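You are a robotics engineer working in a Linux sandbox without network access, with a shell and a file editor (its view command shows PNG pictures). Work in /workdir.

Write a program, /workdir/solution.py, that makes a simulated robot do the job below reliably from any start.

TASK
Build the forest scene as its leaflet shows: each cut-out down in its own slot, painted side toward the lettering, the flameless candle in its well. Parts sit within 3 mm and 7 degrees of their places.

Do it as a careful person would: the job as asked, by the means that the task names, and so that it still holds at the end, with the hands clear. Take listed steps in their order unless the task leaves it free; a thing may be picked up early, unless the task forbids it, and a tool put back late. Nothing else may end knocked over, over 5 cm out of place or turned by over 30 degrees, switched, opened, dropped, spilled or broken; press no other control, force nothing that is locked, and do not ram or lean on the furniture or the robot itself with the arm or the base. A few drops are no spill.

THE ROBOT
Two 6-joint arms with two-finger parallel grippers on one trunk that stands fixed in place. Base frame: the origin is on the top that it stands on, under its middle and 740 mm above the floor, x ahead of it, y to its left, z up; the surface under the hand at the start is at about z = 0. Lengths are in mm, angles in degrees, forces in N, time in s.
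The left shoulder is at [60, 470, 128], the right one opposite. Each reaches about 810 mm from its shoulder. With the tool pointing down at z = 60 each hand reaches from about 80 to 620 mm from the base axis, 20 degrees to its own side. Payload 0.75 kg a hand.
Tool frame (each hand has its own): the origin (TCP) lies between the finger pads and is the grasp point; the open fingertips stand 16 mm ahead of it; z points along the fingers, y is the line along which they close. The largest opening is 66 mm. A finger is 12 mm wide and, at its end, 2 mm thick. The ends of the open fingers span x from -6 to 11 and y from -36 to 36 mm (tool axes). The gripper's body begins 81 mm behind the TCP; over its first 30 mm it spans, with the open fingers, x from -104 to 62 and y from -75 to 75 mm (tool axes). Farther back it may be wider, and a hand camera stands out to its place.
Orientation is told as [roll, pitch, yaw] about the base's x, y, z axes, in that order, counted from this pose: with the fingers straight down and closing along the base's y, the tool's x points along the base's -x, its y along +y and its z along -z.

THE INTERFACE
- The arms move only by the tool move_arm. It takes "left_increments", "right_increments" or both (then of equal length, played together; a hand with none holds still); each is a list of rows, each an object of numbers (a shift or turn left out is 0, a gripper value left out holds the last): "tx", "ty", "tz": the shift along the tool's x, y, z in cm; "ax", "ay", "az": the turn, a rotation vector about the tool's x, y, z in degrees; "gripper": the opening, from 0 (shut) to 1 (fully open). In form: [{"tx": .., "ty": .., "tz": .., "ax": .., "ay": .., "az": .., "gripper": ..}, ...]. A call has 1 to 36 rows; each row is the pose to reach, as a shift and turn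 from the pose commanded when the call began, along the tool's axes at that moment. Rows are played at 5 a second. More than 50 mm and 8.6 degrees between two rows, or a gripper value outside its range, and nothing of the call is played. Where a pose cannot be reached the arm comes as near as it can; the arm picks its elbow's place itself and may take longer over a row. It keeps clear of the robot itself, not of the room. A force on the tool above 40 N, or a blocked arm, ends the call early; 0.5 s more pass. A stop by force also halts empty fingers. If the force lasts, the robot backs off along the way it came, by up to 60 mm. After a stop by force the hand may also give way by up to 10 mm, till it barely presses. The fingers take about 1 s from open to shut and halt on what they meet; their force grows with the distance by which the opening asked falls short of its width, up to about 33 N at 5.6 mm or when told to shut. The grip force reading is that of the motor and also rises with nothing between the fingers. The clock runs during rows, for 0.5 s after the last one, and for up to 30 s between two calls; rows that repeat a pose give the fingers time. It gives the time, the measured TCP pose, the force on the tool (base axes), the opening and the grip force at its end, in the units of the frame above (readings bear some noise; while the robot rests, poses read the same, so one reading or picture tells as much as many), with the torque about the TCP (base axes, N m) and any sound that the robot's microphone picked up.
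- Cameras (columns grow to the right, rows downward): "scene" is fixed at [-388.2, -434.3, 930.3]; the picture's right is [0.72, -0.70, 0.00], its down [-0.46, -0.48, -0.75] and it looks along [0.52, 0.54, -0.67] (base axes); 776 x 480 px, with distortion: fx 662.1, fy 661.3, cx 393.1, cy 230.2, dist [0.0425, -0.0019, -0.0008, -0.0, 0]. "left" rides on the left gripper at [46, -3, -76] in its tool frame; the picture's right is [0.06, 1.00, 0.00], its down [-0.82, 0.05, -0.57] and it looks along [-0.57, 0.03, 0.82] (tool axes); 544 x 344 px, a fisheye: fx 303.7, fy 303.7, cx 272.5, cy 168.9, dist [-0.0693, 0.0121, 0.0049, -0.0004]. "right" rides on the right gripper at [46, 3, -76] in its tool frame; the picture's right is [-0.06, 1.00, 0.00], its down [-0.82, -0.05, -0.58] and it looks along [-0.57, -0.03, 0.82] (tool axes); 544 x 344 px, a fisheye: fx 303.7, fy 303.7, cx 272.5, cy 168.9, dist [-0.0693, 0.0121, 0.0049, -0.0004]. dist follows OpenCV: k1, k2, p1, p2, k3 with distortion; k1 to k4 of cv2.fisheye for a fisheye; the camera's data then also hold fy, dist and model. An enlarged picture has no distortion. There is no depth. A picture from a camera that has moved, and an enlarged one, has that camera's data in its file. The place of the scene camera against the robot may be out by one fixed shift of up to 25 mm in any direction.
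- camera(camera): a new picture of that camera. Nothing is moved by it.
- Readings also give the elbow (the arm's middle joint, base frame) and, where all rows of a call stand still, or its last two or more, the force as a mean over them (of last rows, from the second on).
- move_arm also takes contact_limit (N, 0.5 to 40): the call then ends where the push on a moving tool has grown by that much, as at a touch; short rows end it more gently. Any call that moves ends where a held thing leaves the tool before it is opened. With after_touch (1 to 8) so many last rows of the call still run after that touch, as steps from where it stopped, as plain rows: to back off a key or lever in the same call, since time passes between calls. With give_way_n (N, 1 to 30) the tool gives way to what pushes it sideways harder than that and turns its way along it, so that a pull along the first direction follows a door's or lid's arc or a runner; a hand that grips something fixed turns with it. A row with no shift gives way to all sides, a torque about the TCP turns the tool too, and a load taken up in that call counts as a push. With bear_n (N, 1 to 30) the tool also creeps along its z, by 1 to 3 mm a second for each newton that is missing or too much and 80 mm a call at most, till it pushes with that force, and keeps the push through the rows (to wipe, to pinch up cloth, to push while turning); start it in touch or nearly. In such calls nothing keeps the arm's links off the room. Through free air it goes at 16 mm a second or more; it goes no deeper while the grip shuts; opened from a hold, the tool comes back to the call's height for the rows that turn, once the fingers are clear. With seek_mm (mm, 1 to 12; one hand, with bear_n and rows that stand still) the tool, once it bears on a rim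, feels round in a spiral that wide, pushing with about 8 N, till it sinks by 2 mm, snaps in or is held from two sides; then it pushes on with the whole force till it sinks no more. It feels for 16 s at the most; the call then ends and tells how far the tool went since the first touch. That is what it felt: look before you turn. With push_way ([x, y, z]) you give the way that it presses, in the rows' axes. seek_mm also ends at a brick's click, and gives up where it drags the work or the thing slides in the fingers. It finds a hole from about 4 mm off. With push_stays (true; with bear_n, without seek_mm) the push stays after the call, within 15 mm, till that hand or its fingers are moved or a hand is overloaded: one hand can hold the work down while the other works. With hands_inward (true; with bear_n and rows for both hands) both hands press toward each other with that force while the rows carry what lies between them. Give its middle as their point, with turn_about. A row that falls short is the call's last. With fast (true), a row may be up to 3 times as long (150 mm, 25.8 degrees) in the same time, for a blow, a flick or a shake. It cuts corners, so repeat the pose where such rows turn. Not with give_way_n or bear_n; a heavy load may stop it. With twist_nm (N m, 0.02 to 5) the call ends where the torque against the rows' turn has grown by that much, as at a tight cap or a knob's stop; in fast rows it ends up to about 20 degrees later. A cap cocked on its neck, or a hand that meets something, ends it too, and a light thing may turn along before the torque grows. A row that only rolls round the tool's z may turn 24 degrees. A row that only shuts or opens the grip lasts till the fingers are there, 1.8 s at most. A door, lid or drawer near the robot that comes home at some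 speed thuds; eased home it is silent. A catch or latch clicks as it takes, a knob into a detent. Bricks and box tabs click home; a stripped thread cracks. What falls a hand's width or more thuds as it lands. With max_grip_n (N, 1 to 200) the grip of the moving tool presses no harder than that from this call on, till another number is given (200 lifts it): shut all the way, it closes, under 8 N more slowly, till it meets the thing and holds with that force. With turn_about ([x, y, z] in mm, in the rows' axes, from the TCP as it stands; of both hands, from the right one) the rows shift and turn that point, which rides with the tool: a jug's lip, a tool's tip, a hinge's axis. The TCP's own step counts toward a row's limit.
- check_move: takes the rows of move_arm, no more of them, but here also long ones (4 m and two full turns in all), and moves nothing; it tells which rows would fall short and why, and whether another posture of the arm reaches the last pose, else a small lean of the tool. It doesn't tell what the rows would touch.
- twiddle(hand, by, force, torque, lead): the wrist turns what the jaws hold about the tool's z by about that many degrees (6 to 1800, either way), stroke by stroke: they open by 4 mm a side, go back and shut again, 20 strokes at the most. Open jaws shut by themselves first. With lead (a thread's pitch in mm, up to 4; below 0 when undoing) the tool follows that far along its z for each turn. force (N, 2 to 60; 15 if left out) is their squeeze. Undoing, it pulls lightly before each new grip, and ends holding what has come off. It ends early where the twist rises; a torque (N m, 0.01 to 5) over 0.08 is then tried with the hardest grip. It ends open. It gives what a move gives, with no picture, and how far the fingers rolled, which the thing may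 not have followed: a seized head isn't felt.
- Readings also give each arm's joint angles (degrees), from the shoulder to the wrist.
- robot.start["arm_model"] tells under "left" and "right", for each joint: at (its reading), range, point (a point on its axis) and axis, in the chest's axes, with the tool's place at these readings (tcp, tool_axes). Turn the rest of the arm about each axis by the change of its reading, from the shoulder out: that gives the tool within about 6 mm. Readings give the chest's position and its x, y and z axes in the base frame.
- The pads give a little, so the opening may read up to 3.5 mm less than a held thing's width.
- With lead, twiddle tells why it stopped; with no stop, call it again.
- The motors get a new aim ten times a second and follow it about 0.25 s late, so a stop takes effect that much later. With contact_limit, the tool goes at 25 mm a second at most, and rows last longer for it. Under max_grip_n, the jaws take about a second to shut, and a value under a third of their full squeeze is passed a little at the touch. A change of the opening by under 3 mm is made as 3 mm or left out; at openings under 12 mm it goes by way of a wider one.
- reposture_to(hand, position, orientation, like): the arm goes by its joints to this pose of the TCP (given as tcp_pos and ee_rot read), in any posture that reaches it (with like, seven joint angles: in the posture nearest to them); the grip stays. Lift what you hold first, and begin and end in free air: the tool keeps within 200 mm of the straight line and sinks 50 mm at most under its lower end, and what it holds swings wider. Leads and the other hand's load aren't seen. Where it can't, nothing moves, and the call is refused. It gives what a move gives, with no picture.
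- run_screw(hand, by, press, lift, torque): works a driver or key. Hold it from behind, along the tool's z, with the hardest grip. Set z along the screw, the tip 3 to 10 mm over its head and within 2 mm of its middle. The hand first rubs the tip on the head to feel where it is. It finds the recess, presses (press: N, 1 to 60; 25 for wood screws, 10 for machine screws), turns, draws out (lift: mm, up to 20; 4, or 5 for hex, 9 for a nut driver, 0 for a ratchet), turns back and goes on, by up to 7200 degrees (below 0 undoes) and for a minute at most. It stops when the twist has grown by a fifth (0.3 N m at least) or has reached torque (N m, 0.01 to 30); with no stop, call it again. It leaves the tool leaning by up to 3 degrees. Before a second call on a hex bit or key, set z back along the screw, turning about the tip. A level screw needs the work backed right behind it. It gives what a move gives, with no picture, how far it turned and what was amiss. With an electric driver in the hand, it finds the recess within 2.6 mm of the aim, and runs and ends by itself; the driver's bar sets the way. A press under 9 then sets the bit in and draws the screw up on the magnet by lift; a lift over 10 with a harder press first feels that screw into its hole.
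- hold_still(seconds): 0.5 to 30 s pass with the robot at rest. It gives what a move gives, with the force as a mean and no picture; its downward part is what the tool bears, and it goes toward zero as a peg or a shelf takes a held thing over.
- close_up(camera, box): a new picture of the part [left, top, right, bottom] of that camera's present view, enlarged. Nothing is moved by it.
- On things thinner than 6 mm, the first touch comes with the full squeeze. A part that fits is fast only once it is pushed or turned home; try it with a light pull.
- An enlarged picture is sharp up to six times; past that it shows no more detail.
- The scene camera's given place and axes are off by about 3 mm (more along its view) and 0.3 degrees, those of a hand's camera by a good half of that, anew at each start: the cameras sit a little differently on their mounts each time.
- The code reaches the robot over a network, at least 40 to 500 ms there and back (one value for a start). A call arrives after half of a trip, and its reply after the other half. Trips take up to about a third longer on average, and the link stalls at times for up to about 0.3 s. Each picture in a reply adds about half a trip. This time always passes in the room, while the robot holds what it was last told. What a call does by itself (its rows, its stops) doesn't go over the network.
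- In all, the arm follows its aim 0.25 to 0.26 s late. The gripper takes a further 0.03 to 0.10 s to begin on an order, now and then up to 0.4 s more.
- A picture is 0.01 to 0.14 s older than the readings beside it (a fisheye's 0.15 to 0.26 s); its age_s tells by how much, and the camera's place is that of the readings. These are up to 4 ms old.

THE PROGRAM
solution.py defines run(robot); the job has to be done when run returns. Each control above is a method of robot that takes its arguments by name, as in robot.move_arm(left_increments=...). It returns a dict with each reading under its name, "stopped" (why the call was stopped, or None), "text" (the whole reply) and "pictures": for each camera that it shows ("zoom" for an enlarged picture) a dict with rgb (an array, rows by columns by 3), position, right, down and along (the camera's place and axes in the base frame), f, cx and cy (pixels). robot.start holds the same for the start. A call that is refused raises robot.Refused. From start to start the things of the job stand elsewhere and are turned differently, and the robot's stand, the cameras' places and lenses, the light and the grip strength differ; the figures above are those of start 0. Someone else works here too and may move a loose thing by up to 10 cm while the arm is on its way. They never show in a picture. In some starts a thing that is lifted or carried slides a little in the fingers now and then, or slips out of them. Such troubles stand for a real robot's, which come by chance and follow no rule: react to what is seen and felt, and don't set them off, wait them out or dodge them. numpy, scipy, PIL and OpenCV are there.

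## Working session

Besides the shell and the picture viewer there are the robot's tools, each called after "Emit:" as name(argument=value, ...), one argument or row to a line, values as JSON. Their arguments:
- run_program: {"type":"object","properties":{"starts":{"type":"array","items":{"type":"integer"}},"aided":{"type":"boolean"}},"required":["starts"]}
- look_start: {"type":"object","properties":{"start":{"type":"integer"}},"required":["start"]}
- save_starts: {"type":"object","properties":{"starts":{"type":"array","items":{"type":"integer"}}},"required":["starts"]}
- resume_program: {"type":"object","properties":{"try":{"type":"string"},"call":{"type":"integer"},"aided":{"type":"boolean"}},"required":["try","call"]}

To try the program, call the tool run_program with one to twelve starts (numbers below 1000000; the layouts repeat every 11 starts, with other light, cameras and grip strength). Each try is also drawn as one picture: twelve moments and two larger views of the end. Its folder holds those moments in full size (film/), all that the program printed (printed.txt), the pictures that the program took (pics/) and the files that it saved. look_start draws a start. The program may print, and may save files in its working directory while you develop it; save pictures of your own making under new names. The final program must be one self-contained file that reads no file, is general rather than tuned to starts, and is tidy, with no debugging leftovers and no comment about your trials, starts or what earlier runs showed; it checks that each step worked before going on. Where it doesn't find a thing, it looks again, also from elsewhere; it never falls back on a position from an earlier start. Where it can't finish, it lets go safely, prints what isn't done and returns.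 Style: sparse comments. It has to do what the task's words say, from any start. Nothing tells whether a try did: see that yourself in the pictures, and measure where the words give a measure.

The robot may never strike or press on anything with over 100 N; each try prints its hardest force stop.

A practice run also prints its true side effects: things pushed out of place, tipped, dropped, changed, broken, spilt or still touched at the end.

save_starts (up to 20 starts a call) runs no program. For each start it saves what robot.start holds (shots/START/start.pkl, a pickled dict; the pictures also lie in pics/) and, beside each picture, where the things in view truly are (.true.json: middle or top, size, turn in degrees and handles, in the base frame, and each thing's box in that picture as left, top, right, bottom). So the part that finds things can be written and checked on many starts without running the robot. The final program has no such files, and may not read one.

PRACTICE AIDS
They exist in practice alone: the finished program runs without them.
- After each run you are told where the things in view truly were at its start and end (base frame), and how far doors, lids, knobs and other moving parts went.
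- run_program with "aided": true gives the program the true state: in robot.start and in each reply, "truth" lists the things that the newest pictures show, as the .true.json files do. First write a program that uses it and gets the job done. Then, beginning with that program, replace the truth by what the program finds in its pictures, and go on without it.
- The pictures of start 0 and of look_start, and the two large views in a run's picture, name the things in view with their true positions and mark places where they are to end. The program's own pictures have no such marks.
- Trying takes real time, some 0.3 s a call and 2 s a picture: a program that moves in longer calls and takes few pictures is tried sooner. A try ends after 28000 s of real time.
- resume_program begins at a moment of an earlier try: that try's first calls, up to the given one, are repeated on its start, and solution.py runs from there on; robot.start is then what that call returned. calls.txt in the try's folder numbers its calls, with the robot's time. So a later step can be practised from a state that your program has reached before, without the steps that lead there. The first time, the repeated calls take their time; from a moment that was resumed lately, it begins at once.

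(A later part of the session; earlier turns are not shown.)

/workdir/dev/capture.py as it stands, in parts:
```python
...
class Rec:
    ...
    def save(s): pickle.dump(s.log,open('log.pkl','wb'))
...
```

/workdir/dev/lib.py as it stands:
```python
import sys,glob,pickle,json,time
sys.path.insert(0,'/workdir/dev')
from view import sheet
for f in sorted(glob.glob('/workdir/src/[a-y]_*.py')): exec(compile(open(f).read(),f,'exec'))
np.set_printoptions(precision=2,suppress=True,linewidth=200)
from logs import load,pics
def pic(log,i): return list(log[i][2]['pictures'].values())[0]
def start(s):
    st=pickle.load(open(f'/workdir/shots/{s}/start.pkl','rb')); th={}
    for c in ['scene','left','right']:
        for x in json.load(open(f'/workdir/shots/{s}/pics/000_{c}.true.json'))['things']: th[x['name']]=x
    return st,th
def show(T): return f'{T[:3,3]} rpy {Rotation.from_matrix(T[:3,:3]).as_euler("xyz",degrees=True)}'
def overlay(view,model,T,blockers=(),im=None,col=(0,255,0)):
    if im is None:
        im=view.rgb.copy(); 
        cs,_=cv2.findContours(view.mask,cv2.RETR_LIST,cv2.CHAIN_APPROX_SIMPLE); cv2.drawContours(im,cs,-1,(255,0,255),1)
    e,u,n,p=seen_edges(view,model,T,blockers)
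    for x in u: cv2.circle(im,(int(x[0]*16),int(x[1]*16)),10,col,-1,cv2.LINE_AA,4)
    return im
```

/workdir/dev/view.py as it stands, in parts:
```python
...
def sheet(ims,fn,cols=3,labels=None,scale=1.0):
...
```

```bash
cd /workdir && cat src/c_arm.py src/d_room.py src/z_debug.py
```

```text
# ---------------------------------------------------------------- the arms

LINKS = [shift(0, 0, 0), shift(60, 0, 300), shift(0, 0, 300), shift(0, 0, 0), shift(0, 0, 0), shift(0, 0, 200)]
LIMITS = np.array([[-170, -100, 14, -120, 12, -168], [170, 64, 168, 120, 121, 168]])
DOWN = np.diag([-1.0, 1, -1, 1])


def finger_outline(corners, signs):
    edges = Edges()
    for sign in signs:
        P = np.multiply(corners, (1, sign, 1))
        for a, b in zip(P, P[1:]):
            edges.add(a, b, ((0, 1, 0), (0, -1, 0)), step=1.5, dark=np.cross((0, 1, 0), b - a))
    return Model(edges.table(), [])


# the open fingers as their own camera sees them, and either finger on a cut-out as it is seen from outside
JAWS = finger_outline([(-9.8, 33, -33), (-1.5, 33, 16.3), (8.8, 33, 16.2), (24.3, 33, -33)], (-1, 1))
FLANKS = {sign: finger_outline([(-19, 27, -30), (-1.35, 5.5, 16.35), (8.65, 5.5, 16.35), (17.8, 27, -30)], [sign])
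          for sign in (-1, 1)}


class Chain:
    """An arm's kinematics; sign is -1 for the left arm and 1 for the right."""

    def __init__(self, sign):
        self.signs = np.array([sign, 1, 1, sign, 1, sign])
        self.shoulder = np.array([60.0, -470 * sign, 128])

    def frames(self, q):
        T, out = shift(*self.shoulder), []
        for axis, angle, link in zip("zyyzyz", q * self.signs, LINKS):
            T = T @ turn(axis, angle)
            out.append(T)
            T = T @ link
        return out + [T]

    def tool(self, q):
        return self.frames(q)[-1]

    def jacobian(self, q):
        """The tool's twist in its own axes for a degree of each joint."""
        *joints, tool = self.frames(q)
        joints = inv(tool) @ np.array(joints)
        axes = joints[range(6), :3, [2, 1, 1, 2, 1, 2]] * self.signs[:, None]
        return np.c_[np.radians(np.cross(joints[:, :3, 3], axes)), axes].T

    def joints(self, T):
        """The elbow-up posture for a pose of the tool; far poses give a stretched arm."""
        x, y, z = apply(T, (0, 0, -200)) - self.shoulder
        upper, bend, far = np.hypot(60, 300), np.arctan2(60, 300), norm((x, y, z))
        elbow = np.arccos(np.clip((far ** 2 - upper ** 2 - 300 ** 2) / (600 * upper), -1, 1))
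        lift = np.arctan2(np.hypot(x, y), z) - np.arctan2(300 * np.sin(elbow), upper + 300 * np.cos(elbow))
        q = np.degrees([np.arctan2(y, x), lift - bend, elbow + bend])
        W = inv(turn("z", q[0]) @ turn("y", q[1] + q[2])) @ T
        wrist = np.degrees([np.arctan2(W[1, 2], W[0, 2]), np.arccos(np.clip(W[2, 2], -1, 1)),
                            np.arctan2(W[2, 1], -W[2, 0])])
        return np.r_[q, wrist] * self.signs

    def azimuth(self, P):
        return np.degrees(np.arctan2(P[1] - self.shoulder[1], P[0] - self.shoulder[0]))

    def bend(self, T):
        """The elbow's angle for a pose, or 0 where it is out of reach. A stretched arm feels forces that are not there."""
        q = self.joints(T)
        return q[2] * ((q > LIMITS[0]) & (q < LIMITS[1])).all()


class Arm(Chain):
    """Plays postures as rows and allows for the joints' sag, friction and zero errors."""

    def __init__(self, robot, side):
        super().__init__(-1 if side == "left" else 1)
        self.robot, self.side = robot, side
        sign = self.signs[0]
        self.mount = shift(46.65, 3.43 * sign, -76.9) @ turn("z", 90 + 3.46 * sign) @ turn("x", -35.12)
        self.askew, self.whole = np.eye(4), None
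        self.offset, self.trim, self.way = np.zeros(6), np.zeros((2, 6)), np.ones(6)
        self.take(robot.start)
        self.aim, self.goal = self.read, self.read

    def take(self, reply):
        angles = Rotation.from_euler("xyz", reply[self.side + "_ee_rot"], degrees=True)
        self.read = self.joints(pose(angles.as_matrix(), reply[self.side + "_tcp_pos"]) @ DOWN)
        self.width = reply[self.side + "_width"]

    @property
    def q(self):
        return self.read + self.offset

    @property
    def T(self):
        return self.tool(self.q)

    def lag(self, q, way):
        """How far the joints come to rest from their aims after moving that way."""
        arm = norm(self.tool(q)[:2, 3] - self.shoulder[:2])
        sag = np.array([0, 0.0028 * arm - 0.05, 0.3, 0, 0.1, 0])
        friction = np.array([0.13, 0.55 + 0.0011 * arm, 0.4, 0.13, 0.25, 0.1])
        return sag - way * friction + np.where(way > 0, *self.trim)

    def reposture(self, T):
        """Goes by the joints, and thereby makes the commanded pose known."""
        aim = self.joints(T) - self.offset
        T = self.tool(aim)
        angles = Rotation.from_matrix((T @ DOWN)[:3, :3]).as_euler("xyz", degrees=True)
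        self.take(self.robot.reposture_to(hand=self.side, position=T[:3, 3].tolist(), orientation=angles.tolist(),
                                          like=np.insert(aim, 2, 0).tolist()))
        self.aim, self.goal = aim, self.q

    def play(self, aims, opening=None):
        """False where the robot stopped on the way."""
        poses, last = [], self.aim
        for aim in aims:
            step = untwist(inv(self.tool(last)) @ self.tool(aim))
            n = int(max(norm(step[:3]) / 40, norm(step[3:]) / 7.5)) + 1
            poses += [last + (aim - last) * k / n for k in range(1, n + 1)]
            last = aim
        while poses:
            back, rows = inv(self.tool(self.aim)), []
            while poses and len(rows) < 36:
                v = untwist(back @ self.tool(poses[0]))
                if norm(v[3:]) > 165:
                    break
                self.aim = poses.pop(0)
                rows.append(dict(zip(("tx", "ty", "tz", "ax", "ay", "az"), np.r_[v[:3] / 10, v[3:]].tolist())))
                if opening is not None:
                    rows[-1]["gripper"] = opening / 66
            reply = self.robot.move_arm(**{self.side + "_increments": rows})
            self.take(reply)
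            if reply["stopped"] or "out of reach" in reply["text"]:
                self.aim, self.goal = self.read, self.q
                return False
        return True

    def follow(self, path, opening=None, rest=2, free=True):
        """Follows postures. Moves in free air teach it the lag."""
        aims = []
        for q in path:
            self.way = np.where(np.abs(q - self.goal) > 0.02, np.sign(q - self.goal), self.way)
            aims.append(q - self.offset - self.lag(q, self.way))
            self.goal = q
        went = self.play(aims + aims[-1:] * rest, opening)
        if went and free:
            self.trim[(self.way < 0).astype(int), range(6)] += 0.35 * np.clip(self.q - self.goal, -0.6, 0.6)
        return went

    def line(self, T, step=12.0):
        start = self.tool(self.goal)
        v = untwist(inv(start) @ T)
        n = int(max(norm(v[:3]), 4 * norm(v[3:])) / step) + 1
        return [self.joints(between(start, T, t)) for t in np.arange(1, n + 1) / n]

    def go(self, T, opening=None, step=12.0, rest=2, free=True):
        return self.follow(self.line(T, step), opening, rest, free)

    def nudge(self, error, frame, weights):
        """Takes up a small error of a frame that rides on the tool, with as little joint motion as will do."""
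        J, C = self.jacobian(self.q).T, inv(frame)
        J = np.c_[(J[:, :3] + np.cross(np.radians(J[:, 3:]), frame[:3, 3])) @ C[:3, :3].T, J[:, 3:] @ C[:3, :3].T].T
        A = J * np.asarray(weights)[:, None]
        change = np.linalg.solve(A.T @ A + np.diag([1, 4, 3, 1, 1, 0.2]), A.T @ (error * weights))
        return np.where(np.abs(change) > 0.03, change, 0)

    def settle(self, T, frame=np.eye(4), within=(0.7, 0.7, 1.5, 1, 1, 1), tries=4):
        """Corrects until the readings put that frame of the tool within these errors of T."""
        for _ in range(tries):
            error = untwist(inv(self.T @ frame) @ T)
            if (np.abs(error) < within).all():
                return
            self.goal = self.q
            self.follow([self.q + self.nudge(error, frame, 1 / np.array(within))], rest=1)

    def grip(self, opening):
        self.play([self.aim] * 4, opening)

    def look(self, box=None):
        """A picture from the hand's camera, or a part of it enlarged."""
        reply = self.robot.close_up(camera=self.side, box=[float(v) for v in box]) if box else self.robot.camera(camera=self.side)
        view = View(reply["pictures"]["zoom" if box else self.side], self.T @ inv(self.tool(self.read) @ self.askew))
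        view.tool = view.T @ inv(self.mount) @ self.askew
        for side in (-1, 1):
            P = finger(self.width - 1, side)
            view.cover(apply(view.tool, np.vstack([P[P[:, 2] > -46], [(20, side * 90, -50), (-60, side * 90, -50),
                                                                     (-60, side * (self.width / 2), -50)]])))
        self.whole = self.whole if box else view
        return view

    def align(self):
        """Finds how the camera really sits, from its picture of the open fingers."""
        self.grip(66)
        view = self.look()
        view.mask[:] = 0
        fit = Fit(JAWS, view.tool, [view], (), (3, 0.2), (2, 1, 0.5, 0.3, 0.2))
        if fit.share > 0.7:
            self.askew = self.askew @ inv(view.tool) @ fit.T
        return fit.share > 0.7


# ---------------------------------------------------------------- keeping clear

# a finger's cross-sections: z, from x, to x, thickness
FINGER = np.array([(16, -2, 9.5, 2.5), (0, -7, 12, 10), (-20, -15, 17, 21), (-44, -26, 27, 27.5), (-74, -26, 29, 27.5)])
PAD = np.array([3.5, 0, 8])
BODY = np.vstack([Prism(rectangle((x0 + x1) / 2, 0, (x1 - x0) / 2, y), 2, z0, z1).points(step)
                  for x0, x1, y, z0, z1, step in [(-37, 34, 77, -100, -76, 5), (34, 63, 11, -93, -72, 2.5),
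                                                  (-113, -38, 22, -139, -97, 6), (-35, 35, 35, -235, -135, 12)]])
SAFE_HEIGHT, MIDFIELD = 185, (260, 230)
# the arms' feet, the camera pole and the row of leaflets
FIXTURES = [(Prism(circle(0, 0, 105, 12), 2, -20, 25), shift(60, y, 0)) for y in (-470, 470)]
FIXTURES += [(Prism(circle(0, 0, 70, 12), 2, 0, 170), shift(60, y, 0)) for y in (-470, 470)]
FIXTURES += [(Prism(circle(0, 0, 45, 12), 2, 0, 95), np.eye(4)),
             (Prism(circle(0, 0, 26, 12), 2, 0, 700), shift(0, 0, 70) @ turn("y", -18)),
             (Prism([(430, -20), (550, 275), (620, 275), (620, -20)], 1, -900, 900), np.eye(4))]


def finger(opening, side):
    points = []
    for z in (16, 12, 8, 4, 0, -5, -10, -15, -20, -26, -32, -38, -44, -54, -64):
        x0, x1, thick = (np.interp(-z, -FINGER[:, 0], FINGER[:, k]) for k in (1, 2, 3))
        points += [(x, side * (opening / 2 + y), z) for x in np.linspace(x0, x1, int((x1 - x0) / 6) + 2)
                   for y in (0, thick / 2, thick)]
    return np.array(points)


def gripper(opening):
    return np.vstack([finger(opening, -1), finger(opening, 1), BODY])


def clearances(poses, points, solids, most=40.0):
    """For each pose, how far its points stay from the table and the solids."""
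    poses = np.asarray(poses)
    P = points @ poses[:, :3, :3].transpose(0, 2, 1) + poses[:, None, :3, 3]
    gap = np.minimum(P[..., 2], most)
    low, high = P.min(1), P.max(1)
    for prism, T in solids:
        corners = apply(T, np.stack(np.meshgrid(*prism.box.T), -1).reshape(-1, 3))
        a, b = corners.min(0) - most, corners.max(0) + most
        for k in np.flatnonzero(((high > a) & (low < b)).all(1)):
            near = ((P[k] > a) & (P[k] < b)).all(1)
            gap[k, near] = np.minimum(gap[k, near], prism.distance(apply(inv(T), P[k, near])))
    return gap.min(1)


def raised(arm, q, height):
    """The posture with the tool at that height at least, drawn in toward the shoulder where it has to be."""
    T = arm.tool(q)
    T[2, 3] = max(T[2, 3], height)
    inward = unit(np.r_[arm.shoulder[:2] - T[:2, 3], 0])
    for pull in range(0, 200, 4):
        if arm.joints(shift(*pull * inward) @ T)[2] > min(q[2] - 1, 42):
            break
    return np.clip(arm.joints(shift(*pull * inward) @ T), *LIMITS)


def swing(arm, a, b, step=30.0):
    """Postures from a to b, with a soft start and stop."""
    v = [untwist(inv(arm.tool(a + (b - a) * t)) @ arm.tool(a + (b - a) * (t + 0.25))) for t in np.arange(4) / 4]
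    n = int(1.3 * 4 * max(max(norm(u[:3]), 5 * norm(u[3:])) for u in v) / step) + 1
    t = np.arange(1, n + 1) / n
    return list(a + (b - a) * (t - 0.05 * np.sin(2 * np.pi * t))[:, None]) if np.abs(b - a).max() > 0.2 else []


def climb(arm, q, height):
    """Postures from q straight up to that height."""
    z = arm.tool(q)[2, 3]
    if height < z + 1:
        return [q]
    return [q] + [raised(arm, q, h) for h in np.linspace(z, height, int((height - z) / 18) + 2)[1:]]


def route(arm, a, b, points, solids):
    """Postures that take the tool's points from a to b: up, over everything and down."""
    safe = SAFE_HEIGHT - min((points @ arm.tool(q)[2, :3]).min() for q in (a, b))
    best, best_gap = None, 6
    for height in safe + np.array([0, 35, -35, 70, -70, -105]):
        rising, sinking = climb(arm, a, height), climb(arm, b, height)
        drawn_in = [T for leg in (rising, sinking) for T in map(arm.tool, leg) if norm((T - arm.tool(leg[0]))[:2, 3]) > 3]
        most = clearances(drawn_in, points, solids).min() + 8 if drawn_in else np.inf
        mean = (rising[-1] + sinking[-1]) / 2
        inner = np.r_[arm.joints(shift(*MIDFIELD, height) @ pose(arm.tool(mean)[:3, :3]))[:3], mean[3:]]
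        for stops in ([rising[-1], sinking[-1]], [rising[-1], inner, sinking[-1]]):
            across = rising[-1:] + [q for p, r in zip(stops, stops[1:]) for q in swing(arm, p, r)]
            gap = min(most, clearances([arm.tool(q) for q in across], points, solids).min())
            if gap > best_gap + 1:
                best, best_gap = rising[1:-1] + across + sinking[::-1], gap
            if gap >= 20:
                return best
    if best is None:
        raise Trouble("there is no free way for the hand")
    return best


# ---- development only
import pickle, os, traceback, time
np.set_printoptions(precision=2, suppress=True, linewidth=220, formatter={'float': lambda v: f'{v:6.2f}'})
_out = open('debug.txt' if __name__ != 'replay' else '/tmp/debug.txt', 'w')
_print = print


def dbg(*a): _print(*a, file=_out, flush=True)


DBG = {'n': 0, 'fits': [], 'log': [], 'draw': True}


def _show(T): return f'{T[:3,3]} {Rotation.from_matrix(T[:3,:3]).as_euler("xyz",degrees=True)}'


def _truth(name):
    t = DBG.get('truth', {})
    if name in t and 'base' in t:
        b, x = t['base'], t[name]
        p = apply(inv(shift(*b['centre'][:2], 0) @ turn('z', b['yaw'])), x['centre']) - [*PLACES[name], 0]
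        return f"T {p[0]:.0f} {p[1]:.0f} foot {x['foot_top_z'][0] - 30:.0f} tilt {x['tilt']} base {b['centre'][:2]} {b['yaw']}"
    return ''


def _note(self, *a):
    last = next(o for n, k, o in DBG['log'][::-1] if not isinstance(o, str) and 'left_ft_force' in o)
    dbg(f'[{len(DBG["log"])-1}]', *(round(x, 2) if isinstance(x, float) else x for x in a), 'F', np.round(last['left_ft_force']).astype(int).tolist(), _truth(self.held or a[1]) if 'seen' in a[0] or '18' in a[0] else '')


Job.note = _note


def _dropped(self, name):
    self.robot.hold_still(seconds=2)
    self.watcher.look(); self.scene()
    dbg('DROPPED', name, DBG.get('truth', {}).get(name))


Job.dropped = _dropped
_fit = Fit.__init__


def _fit2(self, model, T, views, blockers=(), *a, **k):
    _fit(self, model, T, views, blockers, *a, **k)
    if __name__ == 'replay':
        DBG['fits'].append((len(DBG['log']) - 1, self, model, T, views, blockers))
    who = next((n for n, m in [('base', BASE), *PARTS.items()] if m is model), 'model')
    dbg(f'   fit[{len(DBG["log"])-1}] {who:8s} share {self.share:.2f} len {self.length:4.0f} moved {untwist(inv(T)@self.T)} at {_show(self.T)}')


Fit.__init__ = _fit2
_cal = Job.calibrate


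def _cal2(self, s):
    _cal(self, s); self.note('offset', self.arm.offset, [_show(b.T) for b in (self.base, *self.racks) if b.T is not None])


Job.calibrate = _cal2
_choose = Job.choose


def _choose2(self, name, *a, **k):
    t = time.process_time(); c = _choose(self, name, *a, **k); self.note('====', name, 'grasp', _show(c[0] @ DOWN), 'cpu %.1f' % (time.process_time() - t)); return c


Job.choose = _choose2


class _Rec:
    def __init__(s, robot):
        s.r = robot; s.start = robot.start; s.Refused = robot.Refused; DBG['log'].append(('start', {}, robot.start))

    def __getattr__(s, n):
        f = getattr(s.r, n)

        def g(**k):
            try:
                o = f(**k)
            except s.Refused as e:
                DBG['log'].append((n, k, str(e))); dbg('REFUSED', n, e); raise
            DBG['log'].append((n, k, {**o, 'pictures': {c: {a: b for a, b in p.items() if a != 'rgb'} for c, p in o.get('pictures', {}).items()}}))
            for x in o.get('truth', []):
                if any(w in x['name'] for w in ('cut-out', 'candle', 'scene base')):
                    DBG.setdefault('truth', {})[x['name'].replace(' cut-out', '').split()[-1]] = x
            if o.get('stopped') or 'reach' in o['text'] or 'sound' in o['text'].lower():
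                dbg(f'[{len(DBG["log"])-1}] !!', o['stopped'], [l for l in o['text'].split('\n') if not l.startswith(('left_', 'right_', 'chest', 'time_s', 'left joints'))])
            return o
        return g


_prepare = Job.prepare


def _prepare2(self):
    if self.robot.start['time_s'] > 1 and not DBG.get('resumed'):
        DBG['resumed'] = True
        self.arm.reposture(up(max(0, 280 - self.arm.T[2, 3]), self.arm.T))
        self.watcher.reposture(WATCH); self.watcher.look(); self.arm.look(); self.scene()
        t = DBG['truth']; B = shift(*t['base']['centre'][:2], 0) @ turn('z', t['base']['yaw'])
        for name in ORDER:
            if name in t:
                if norm(apply(inv(B), t[name]['centre'])[:2] - PLACES[name]) < 9 and t[name]['tilt'] < 8 and abs(t[name]['foot_top_z'][0] - 18) < 3:
                    self.base.holds[name] = self.base.seats[name]; self.done.add(name)
                if name != 'candle' and (abs(t[name]['foot_top_z'][0] - 6) > 1.5 or t[name]['tilt'] > 8):
                    next(r for r in self.racks if name in r.holds).holds.pop(name)
        dbg('resumed', self.done, [list(r.holds) for r in self.racks])
    _prepare(self)


Job.prepare = _prepare2
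_run = run


def run(robot):
    try:
        _run(_Rec(robot))
    finally:
        dbg('cpu', time.process_time())
        if __name__ != 'replay':
            slim = [(n, k, o if isinstance(o, str) else {**o, 'pictures': {c: {a: b for a, b in p.items() if a != 'rgb'} for c, p in o.get('pictures', {}).items()}}) for n, k, o in DBG['log']]
            pickle.dump(slim, open('log.pkl', 'wb'))
```

View /workdir/runs/023_start102/film.png

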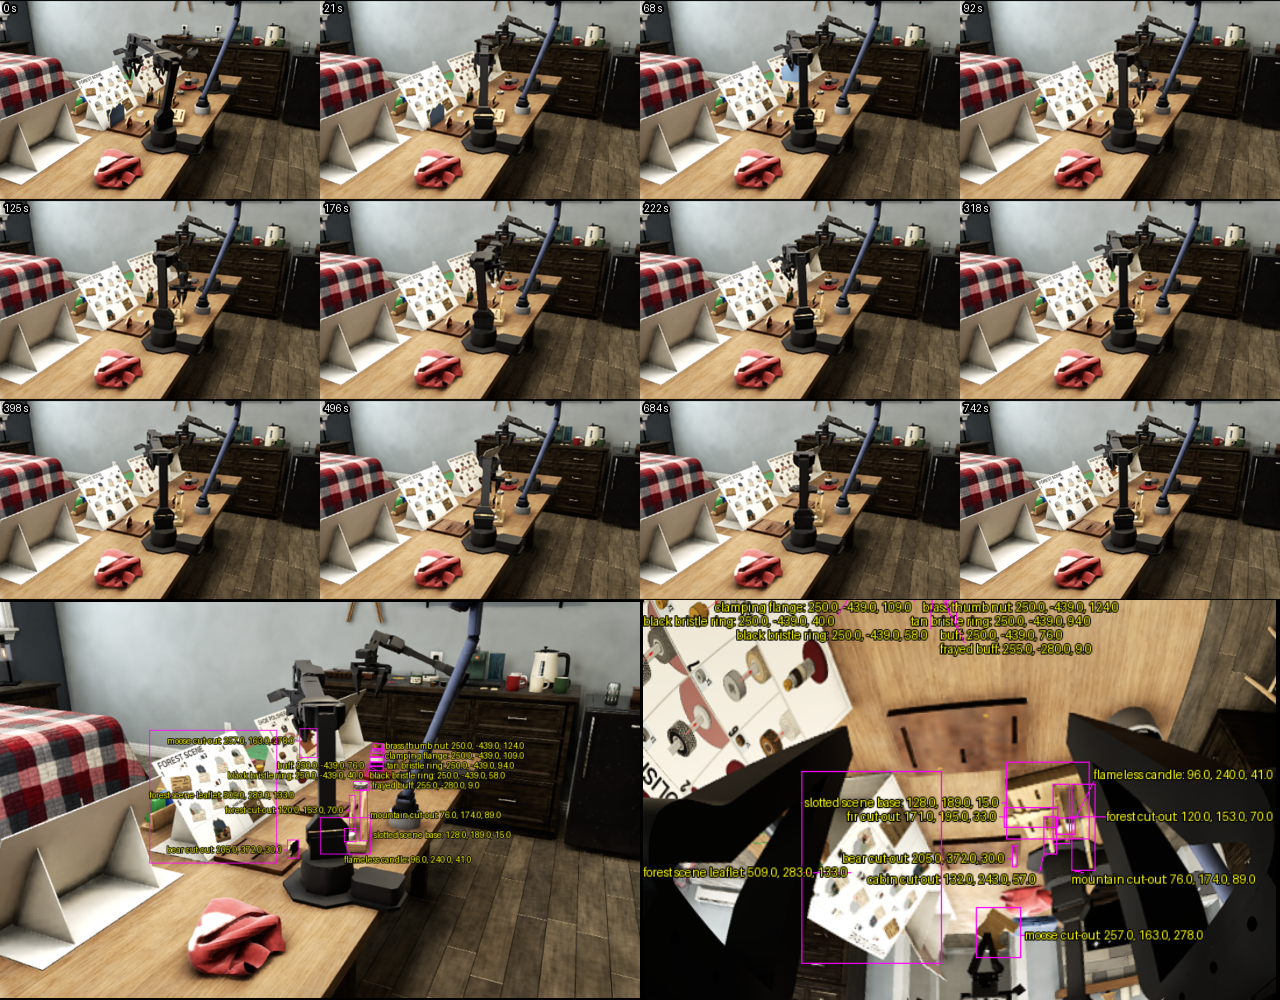

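```bash
cd /workdir && sed -n 135,235p runs/023_start102/calls.txt | cut -c1-150; ls runs/023_start102/pics | grep png | sed -n 50,140p | tr '\n' ' '
```

```text
135 283.1 s move_arm
136 283.3 s camera
137 285.1 s close_up
138 285.9 s close_up
139 286.3 s close_up
140 286.8 s close_up
141 295.3 s move_arm
142 302.1 s move_arm
143 302.3 s camera
144 304.4 s move_arm
145 304.6 s camera
146 306.1 s move_arm
147 308.1 s move_arm
148 310.4 s move_arm
149 317.8 s move_arm
150 318.0 s camera
151 318.4 s close_up
152 318.9 s close_up
153 324.4 s move_arm
154 324.7 s camera
155 326.2 s close_up
156 330.9 s move_arm
157 331.1 s camera
158 331.4 s close_up
159 333.8 s move_arm
160 334.9 s move_arm
161 336.1 s move_arm
162 336.3 s camera
163 336.7 s close_up
164 339.2 s move_arm
165 341.1 s move_arm
166 345.1 s move_arm
167 345.3 s camera
168 345.7 s close_up
169 348.0 s move_arm
170 351.2 s move_arm
171 352.1 s reposture_to
172 357.1 s move_arm
173 357.3 s camera
174 357.7 s close_up
175 358.1 s close_up
176 363.6 s move_arm
177 363.9 s camera
178 365.4 s close_up
179 370.2 s move_arm
180 370.5 s camera
181 370.8 s close_up
182 373.1 s move_arm
183 374.3 s move_arm
184 375.4 s move_arm
185 376.6 s move_arm
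186 376.8 s camera
187 377.2 s close_up
188 379.7 s move_arm
189 381.2 s move_arm
190 383.2 s move_arm
191 386.3 s move_arm
192 387.3 s reposture_to
193 392.1 s move_arm
194 393.6 s move_arm
195 395.0 s move_arm
196 395.9 s reposture_to
197 397.7 s move_arm
198 399.0 s move_arm
199 400.0 s reposture_to
200 401.8 s move_arm
201 403.1 s move_arm
202 404.1 s reposture_to
203 405.8 s move_arm
204 407.2 s move_arm
205 408.1 s reposture_to
206 415.5 s move_arm
207 415.8 s camera
208 417.9 s move_arm
209 418.1 s camera
210 419.6 s move_arm
211 421.6 s move_arm
212 423.9 s move_arm
213 431.5 s move_arm
214 431.7 s camera
215 432.1 s close_up
216 432.5 s close_up
217 438.2 s move_arm
218 438.4 s camera
219 439.8 s close_up
220 445.1 s move_arm
221 445.3 s camera
222 445.6 s close_up
223 448.0 s move_arm
224 449.1 s move_arm
225 450.2 s move_arm
226 451.4 s move_arm
227 452.5 s move_arm
228 453.7 s move_arm
229 453.9 s camera
230 454.3 s close_up
231 456.6 s move_arm
232 458.6 s move_arm
233 461.7 s move_arm
234 461.9 s camera
235 462.3 s close_up
129_zoom.png 130_zoom.png 134_left.png 136_left.png 142_right.png 143_zoom.png 144_zoom.png 147_left.png 148_zoom.png 150_left.png 151_zoom.png 153_left.png 154_zoom.png 159_left.png 160_zoom.png 166_left.png 167_zoom.png 168_zoom.png 169_zoom.png 170_zoom.png 174_left.png 176_left.png 181_right.png 183_zoom.png 184_zoom.png 186_left.png 187_zoom.png 189_left.png 190_zoom.png 195_left.png 196_zoom.png 200_left.png 201_zoom.png 207_right.png 208_zoom.png 209_zoom.png 211_left.png 212_zoom.png 214_left.png 215_zoom.png 221_left.png 222_zoom.png 243_left.png 245_left.png 251_right.png 252_zoom.png 253_zoom.png 255_left.png 256_zoom.png 259_left.png 260_zoom.png 267_left.png 268_zoom.png 272_left.png 273_zoom.png 279_left.png 280_zoom.png 281_zoom.png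 282_zoom.png 283_zoom.png 284_zoom.png 288_left.png 290_left.png 295_right.png 296_zoom.png 297_zoom.png 299_left.png 300_zoom.png 303_left.png 304_zoom.png 308_right.png 309_zoom.png 310_zoom.png 312_left.png 313_zoom.png 315_left.png 316_zoom.png 324_left.png 325_zoom.png 330_left.png 331_zoom.png 341_right.png 342_zoom.png 343_zoom.png 345_left.png 346_zoom.png 348_left.png 349_zoom.png 352_left.png 353_zoom.png 359_left.png 
```

```bash
cd /workdir && cat > dev/sheet.py <<'E'
import sys, glob
from PIL import Image, ImageDraw
run, a, b = sys.argv[1], int(sys.argv[2]), int(sys.argv[3])
W = int(sys.argv[4]) if len(sys.argv) > 4 else 400
only = sys.argv[5].split(',') if len(sys.argv) > 5 else None
fs = [f for f in sorted(glob.glob(f'runs/{run}/pics/*.png')) if a <= int(f.split('/')[-1].split('_')[0]) <= b]
if only: fs = [f for f in fs if f.split('/')[-1].split('_')[0].lstrip('0') in only]
cols = 1600 // W
H = W * 4 // 5
S = Image.new('RGB', (cols * W, H * ((len(fs) + cols - 1) // cols)))
for i, f in enumerate(fs):
    im = Image.open(f).convert('RGB'); s = min(W / im.width, H / im.height); im = im.resize((int(im.width * s), int(im.height * s)))
    ImageDraw.Draw(im).text((3, 3), f.split('/')[-1], fill=(255, 255, 0))
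    S.paste(im, (i % cols * W, i // cols * H))
S.save('/tmp/sheet.png')
E
python3 dev/sheet.py 023_start102 174 222
```

```text
(no output)
```

View /tmp/sheet.png

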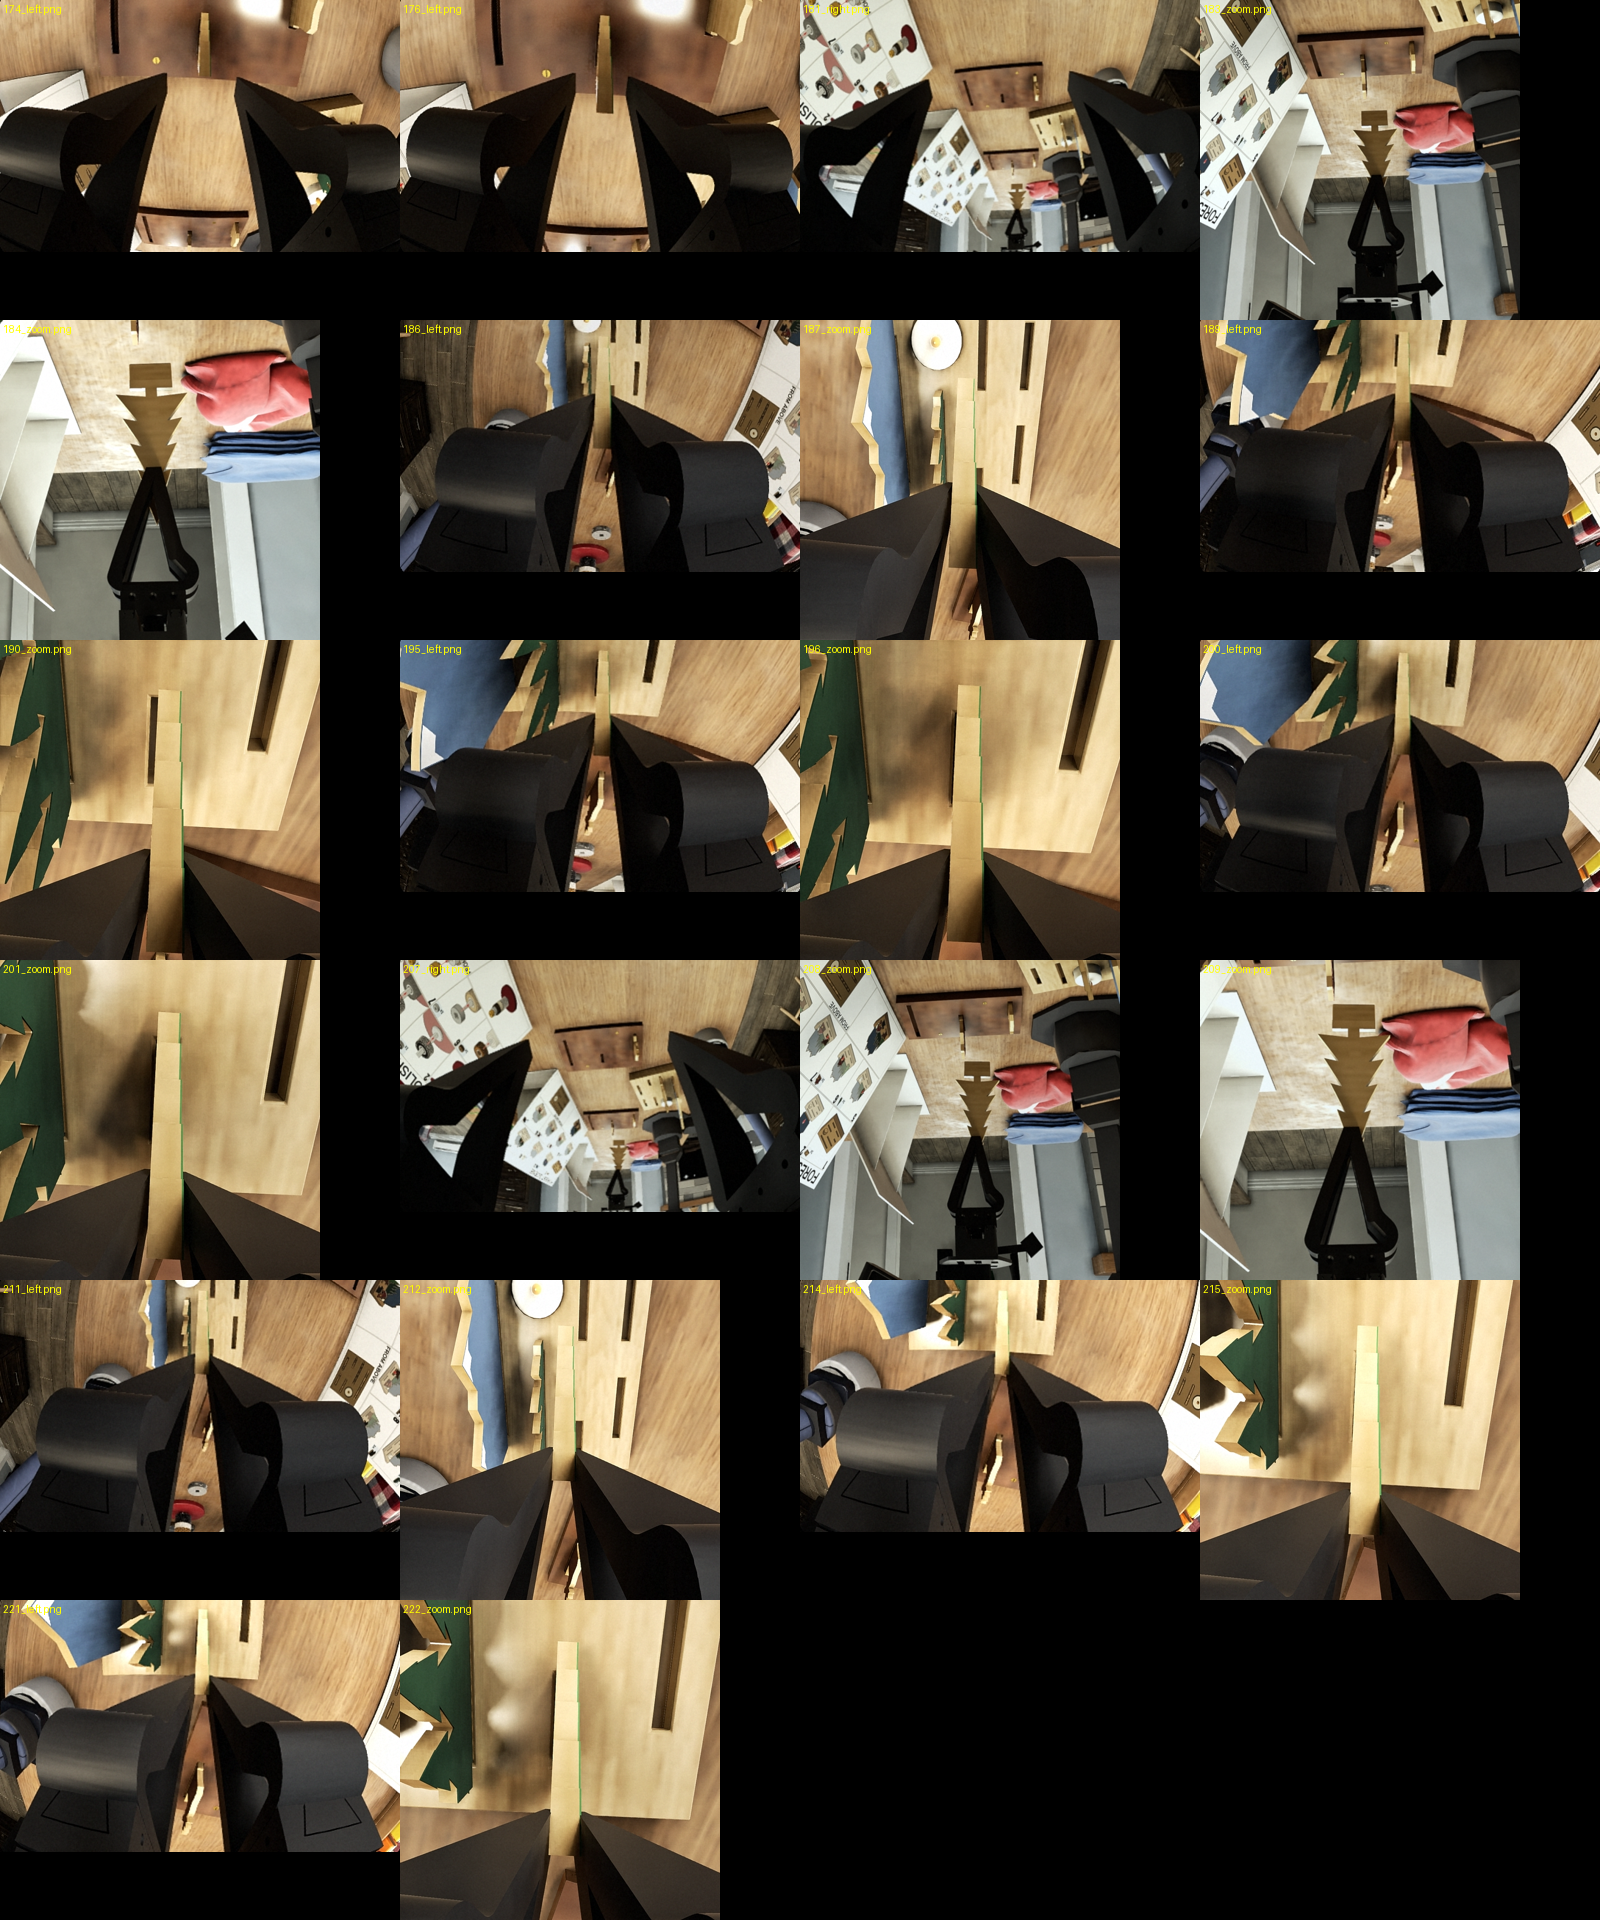

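```bash
cd /workdir && cp solution.py dev/solution_fallback_023.py && cat dev/build.sh && dev/build.sh && wc -l solution.py
```

```text
#!/bin/bash
cd /workdir
if [ "$1" = final ]; then cat src/[a-y]_*.py | grep -v '^ *self\.note(' > solution.py; else cat src/*.py > solution.py; fi
python3 -c "import ast;ast.parse(open('solution.py').read())"
1429 solution.py
```

Emit:
run_program(
  starts=[102],
  aided=true,
)

```text
start 102: the program ran to its end; ended at 577 s after 293 calls; force stops 0; side effects: none; picture: runs/024_start102/film.png
truly, at the start (base frame, mm): slotted scene base middle [130.0, 184.0, 15.0], turned 105.0 degrees; mountain cut-out middle [375.0, 400.0, 77.0], turned -90.0 degrees; forest cut-out middle [375.0, 0.0, 58.0], turned -90.0 degrees; fir cut-out middle [290.0, 30.0, 59.0], turned -90.0 degrees; cabin cut-out middle [290.0, 415.0, 45.0], turned -90.0 degrees; moose cut-out middle [205.0, -23.0, 41.0], turned -90.0 degrees; bear cut-out middle [205.0, 372.0, 30.0], turned -90.0 degrees; flameless candle middle [329.0, 216.0, 23.0], turned 168.0 degrees; forest scene leaflet middle [509.0, 283.0, 133.0], turned -87.0 degrees; frayed buff middle [255.0, -280.0, 9.0], turned -70.0 degrees; brushroll leaflet middle [544.0, -300.0, 133.0], turned -90.0 degrees
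truly, at the end (base frame, mm): slotted scene base middle [130.0, 184.0, 15.0], turned 105.0 degrees; mountain cut-out middle [77.0, 170.0, 89.0], turned 105.0 degrees; forest cut-out middle [121.0, 148.0, 70.0], turned 105.0 degrees; fir cut-out middle [163.0, 128.0, 71.0], turned 105.0 degrees; cabin cut-out middle [134.0, 238.0, 57.0], turned 105.0 degrees; moose cut-out middle [191.0, 166.0, 53.0], turned 105.0 degrees; bear cut-out middle [171.0, 239.0, 42.0], turned 105.0 degrees; flameless candle middle [96.0, 235.0, 41.0], turned 109.0 degrees; brass thumb nut middle [250.0, -439.0, 124.0], turned -135.0 degrees; clamping flange middle [250.0, -439.0, 109.0], turned -91.0 degrees; tan bristle ring middle [250.0, -439.0, 94.0], turned -91.0 degrees; buff middle [250.0, -439.0, 76.0], turned -91.0 degrees; forest scene leaflet middle [509.0, 283.0, 133.0], turned -87.0 degrees; black bristle ring middle [250.0, -439.0, 58.0], turned -91.0 degrees; black bristle ring middle [250.0, -439.0, 40.0], turned -91.0 degrees; frayed buff middle [255.0, -280.0, 9.0], turned -70.0 degrees
The forest scene is built.
```

```bash
cd /workdir && grep -v '^   fit' runs/024_start102/debug.txt | sed -n '/==== fir/,/==== cabin/p' | cut -c1-220; python3 dev/score.py 024_start102 2>&1 | tail -12
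```

```text
[128] ==== fir grasp [ -3.50   0.00  88.00] [  0.00   0.00 180.00] cpu 0.4 F [6, -10, 5] 
[140] gauge seen 0.9 1.0 [  0.18   0.00  -8.59   0.00   0.24   0.00] F [9, -14, 9] T 6 -109 foot 165 tilt 0 base [130.0, 184.0] 105.0
[143] board base 0.9 F [3, -8, 4] 
[146] hold 0.86 [  0.00  -0.10   0.00   0.01  -0.00   0.08] F [-1, -2, 6] 
[146] at 18 [ -1.61  -1.48  23.14  -0.53   0.58   0.45] F [-1, -2, 6] T 8 -1 foot 21 tilt 14 base [130.0, 184.0] 105.0
[150] hold 0.87 [  0.00  -0.01   0.00   0.07  -0.00   0.17] F [0, 1, 4] 
[150] seen [ -0.07   0.35   2.91   0.09   0.21   0.06] F [0, 1, 4] T 10 -0 foot 1 tilt 13 base [130.0, 184.0] 105.0
[151] push [  0.52   0.51   0.38   0.12  -0.19   0.00] F [1, -1, 6] 
[152] push [ -1.89   0.40   0.66  -0.07   0.22   0.02] F [6, -13, 2] 
[153] push [ -0.15   0.21  -2.53   0.13  -0.29   0.18] F [-3, 13, -5] 
[155] hold 0.77 [ -0.00  -0.11  -0.00  -0.02   0.00   0.04] F [-3, 13, -5] 
[156] push [  1.05   0.07   1.78   0.04   0.10   0.03] F [0, 0, 8] 
[156] home seen [  0.61   0.06   2.00   0.03   0.10   0.04] F [0, 0, 8] T 0 0 foot -12 tilt 1 base [130.0, 184.0] 105.0
[161] board base 0.93 F [6, -10, 4] 
[162] review seen mountain 0.87 [  0.47   0.42  -0.50  -0.29  -0.03   0.07] F [6, -10, 4] T 0 1 foot -12 tilt 0 base [130.0, 184.0] 105.0
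[163] review seen candle 0.62 [ -0.12  -0.05   1.35   0.46   0.01   0.00] F [6, -10, 4] T 0 2 foot -12 tilt 0 base [130.0, 184.0] 105.0
[164] review seen forest 0.91 [ -0.41   0.48  -0.32  -0.78  -0.10   0.02] F [6, -10, 4] T -0 0 foot -12 tilt 0 base [130.0, 184.0] 105.0
[165] review seen fir 0.83 [  0.04  -0.51   0.66   0.35   0.17   0.01] F [6, -10, 4] T -1 -0 foot -12 tilt 0 base [130.0, 184.0] 105.0
[165] ==== cabin grasp [ -0.86   0.00  62.69] [  0.00 -18.00 180.00] cpu 0.4 F [6, -10, 4] 
024_start102 mou 0.8/0 can 1.6/0 for 0.4/0 fir 0.9/0 cab 0.9/0 moo 0.7/0 bea 0.5/0 | 46:mountain tilt 2 y -2.3 47:mountain tilt 0 y 0.8
```

Emit:
resume_program(
  try="023_start102",
  call=169,
  aided=true,
)

```text
start 102: the program ran to its end; ended at 640 s after 160 calls; force stops 0; side effects: none; picture: runs/025_start102/film.png
truly, at the start (base frame, mm): slotted scene base middle [130.0, 184.0, 15.0], turned 105.0 degrees; mountain cut-out middle [375.0, 400.0, 77.0], turned -90.0 degrees; forest cut-out middle [375.0, 0.0, 58.0], turned -90.0 degrees; fir cut-out middle [290.0, 30.0, 59.0], turned -90.0 degrees; cabin cut-out middle [290.0, 415.0, 45.0], turned -90.0 degrees; moose cut-out middle [205.0, -23.0, 41.0], turned -90.0 degrees; bear cut-out middle [205.0, 372.0, 30.0], turned -90.0 degrees; flameless candle middle [329.0, 216.0, 23.0], turned 168.0 degrees; forest scene leaflet middle [509.0, 283.0, 133.0], turned -87.0 degrees; frayed buff middle [255.0, -280.0, 9.0], turned -70.0 degrees; brushroll leaflet middle [544.0, -300.0, 133.0], turned -90.0 degrees
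truly, at the end (base frame, mm): slotted scene base middle [128.0, 189.0, 15.0], turned 106.0 degrees; mountain cut-out middle [76.0, 174.0, 89.0], turned 106.0 degrees; forest cut-out middle [120.0, 153.0, 70.0], turned 106.0 degrees; fir cut-out middle [162.0, 134.0, 71.0], turned 106.0 degrees; cabin cut-out middle [132.0, 243.0, 57.0], turned 106.0 degrees; moose cut-out middle [189.0, 173.0, 53.0], turned 106.0 degrees; bear cut-out middle [169.0, 244.0, 42.0], turned 106.0 degrees; flameless candle middle [96.0, 239.0, 41.0], turned 110.0 degrees; brass thumb nut middle [250.0, -439.0, 124.0], turned -135.0 degrees; clamping flange middle [250.0, -439.0, 109.0], turned -91.0 degrees; tan bristle ring middle [250.0, -439.0, 94.0], turned -91.0 degrees; buff middle [250.0, -439.0, 76.0], turned -91.0 degrees; forest scene leaflet middle [509.0, 283.0, 133.0], turned -87.0 degrees; black bristle ring middle [250.0, -439.0, 58.0], turned -91.0 degrees; black bristle ring middle [250.0, -439.0, 40.0], turned -91.0 degrees; frayed buff middle [255.0, -280.0, 9.0], turned -70.0 degrees
Trouble: the fir is lost
Trouble: the fir is lost
Trouble: the fir is lost
Trouble: the fir is lost
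Trouble: the fir is lost
Trouble: the fir is lost
Not done: fir
```

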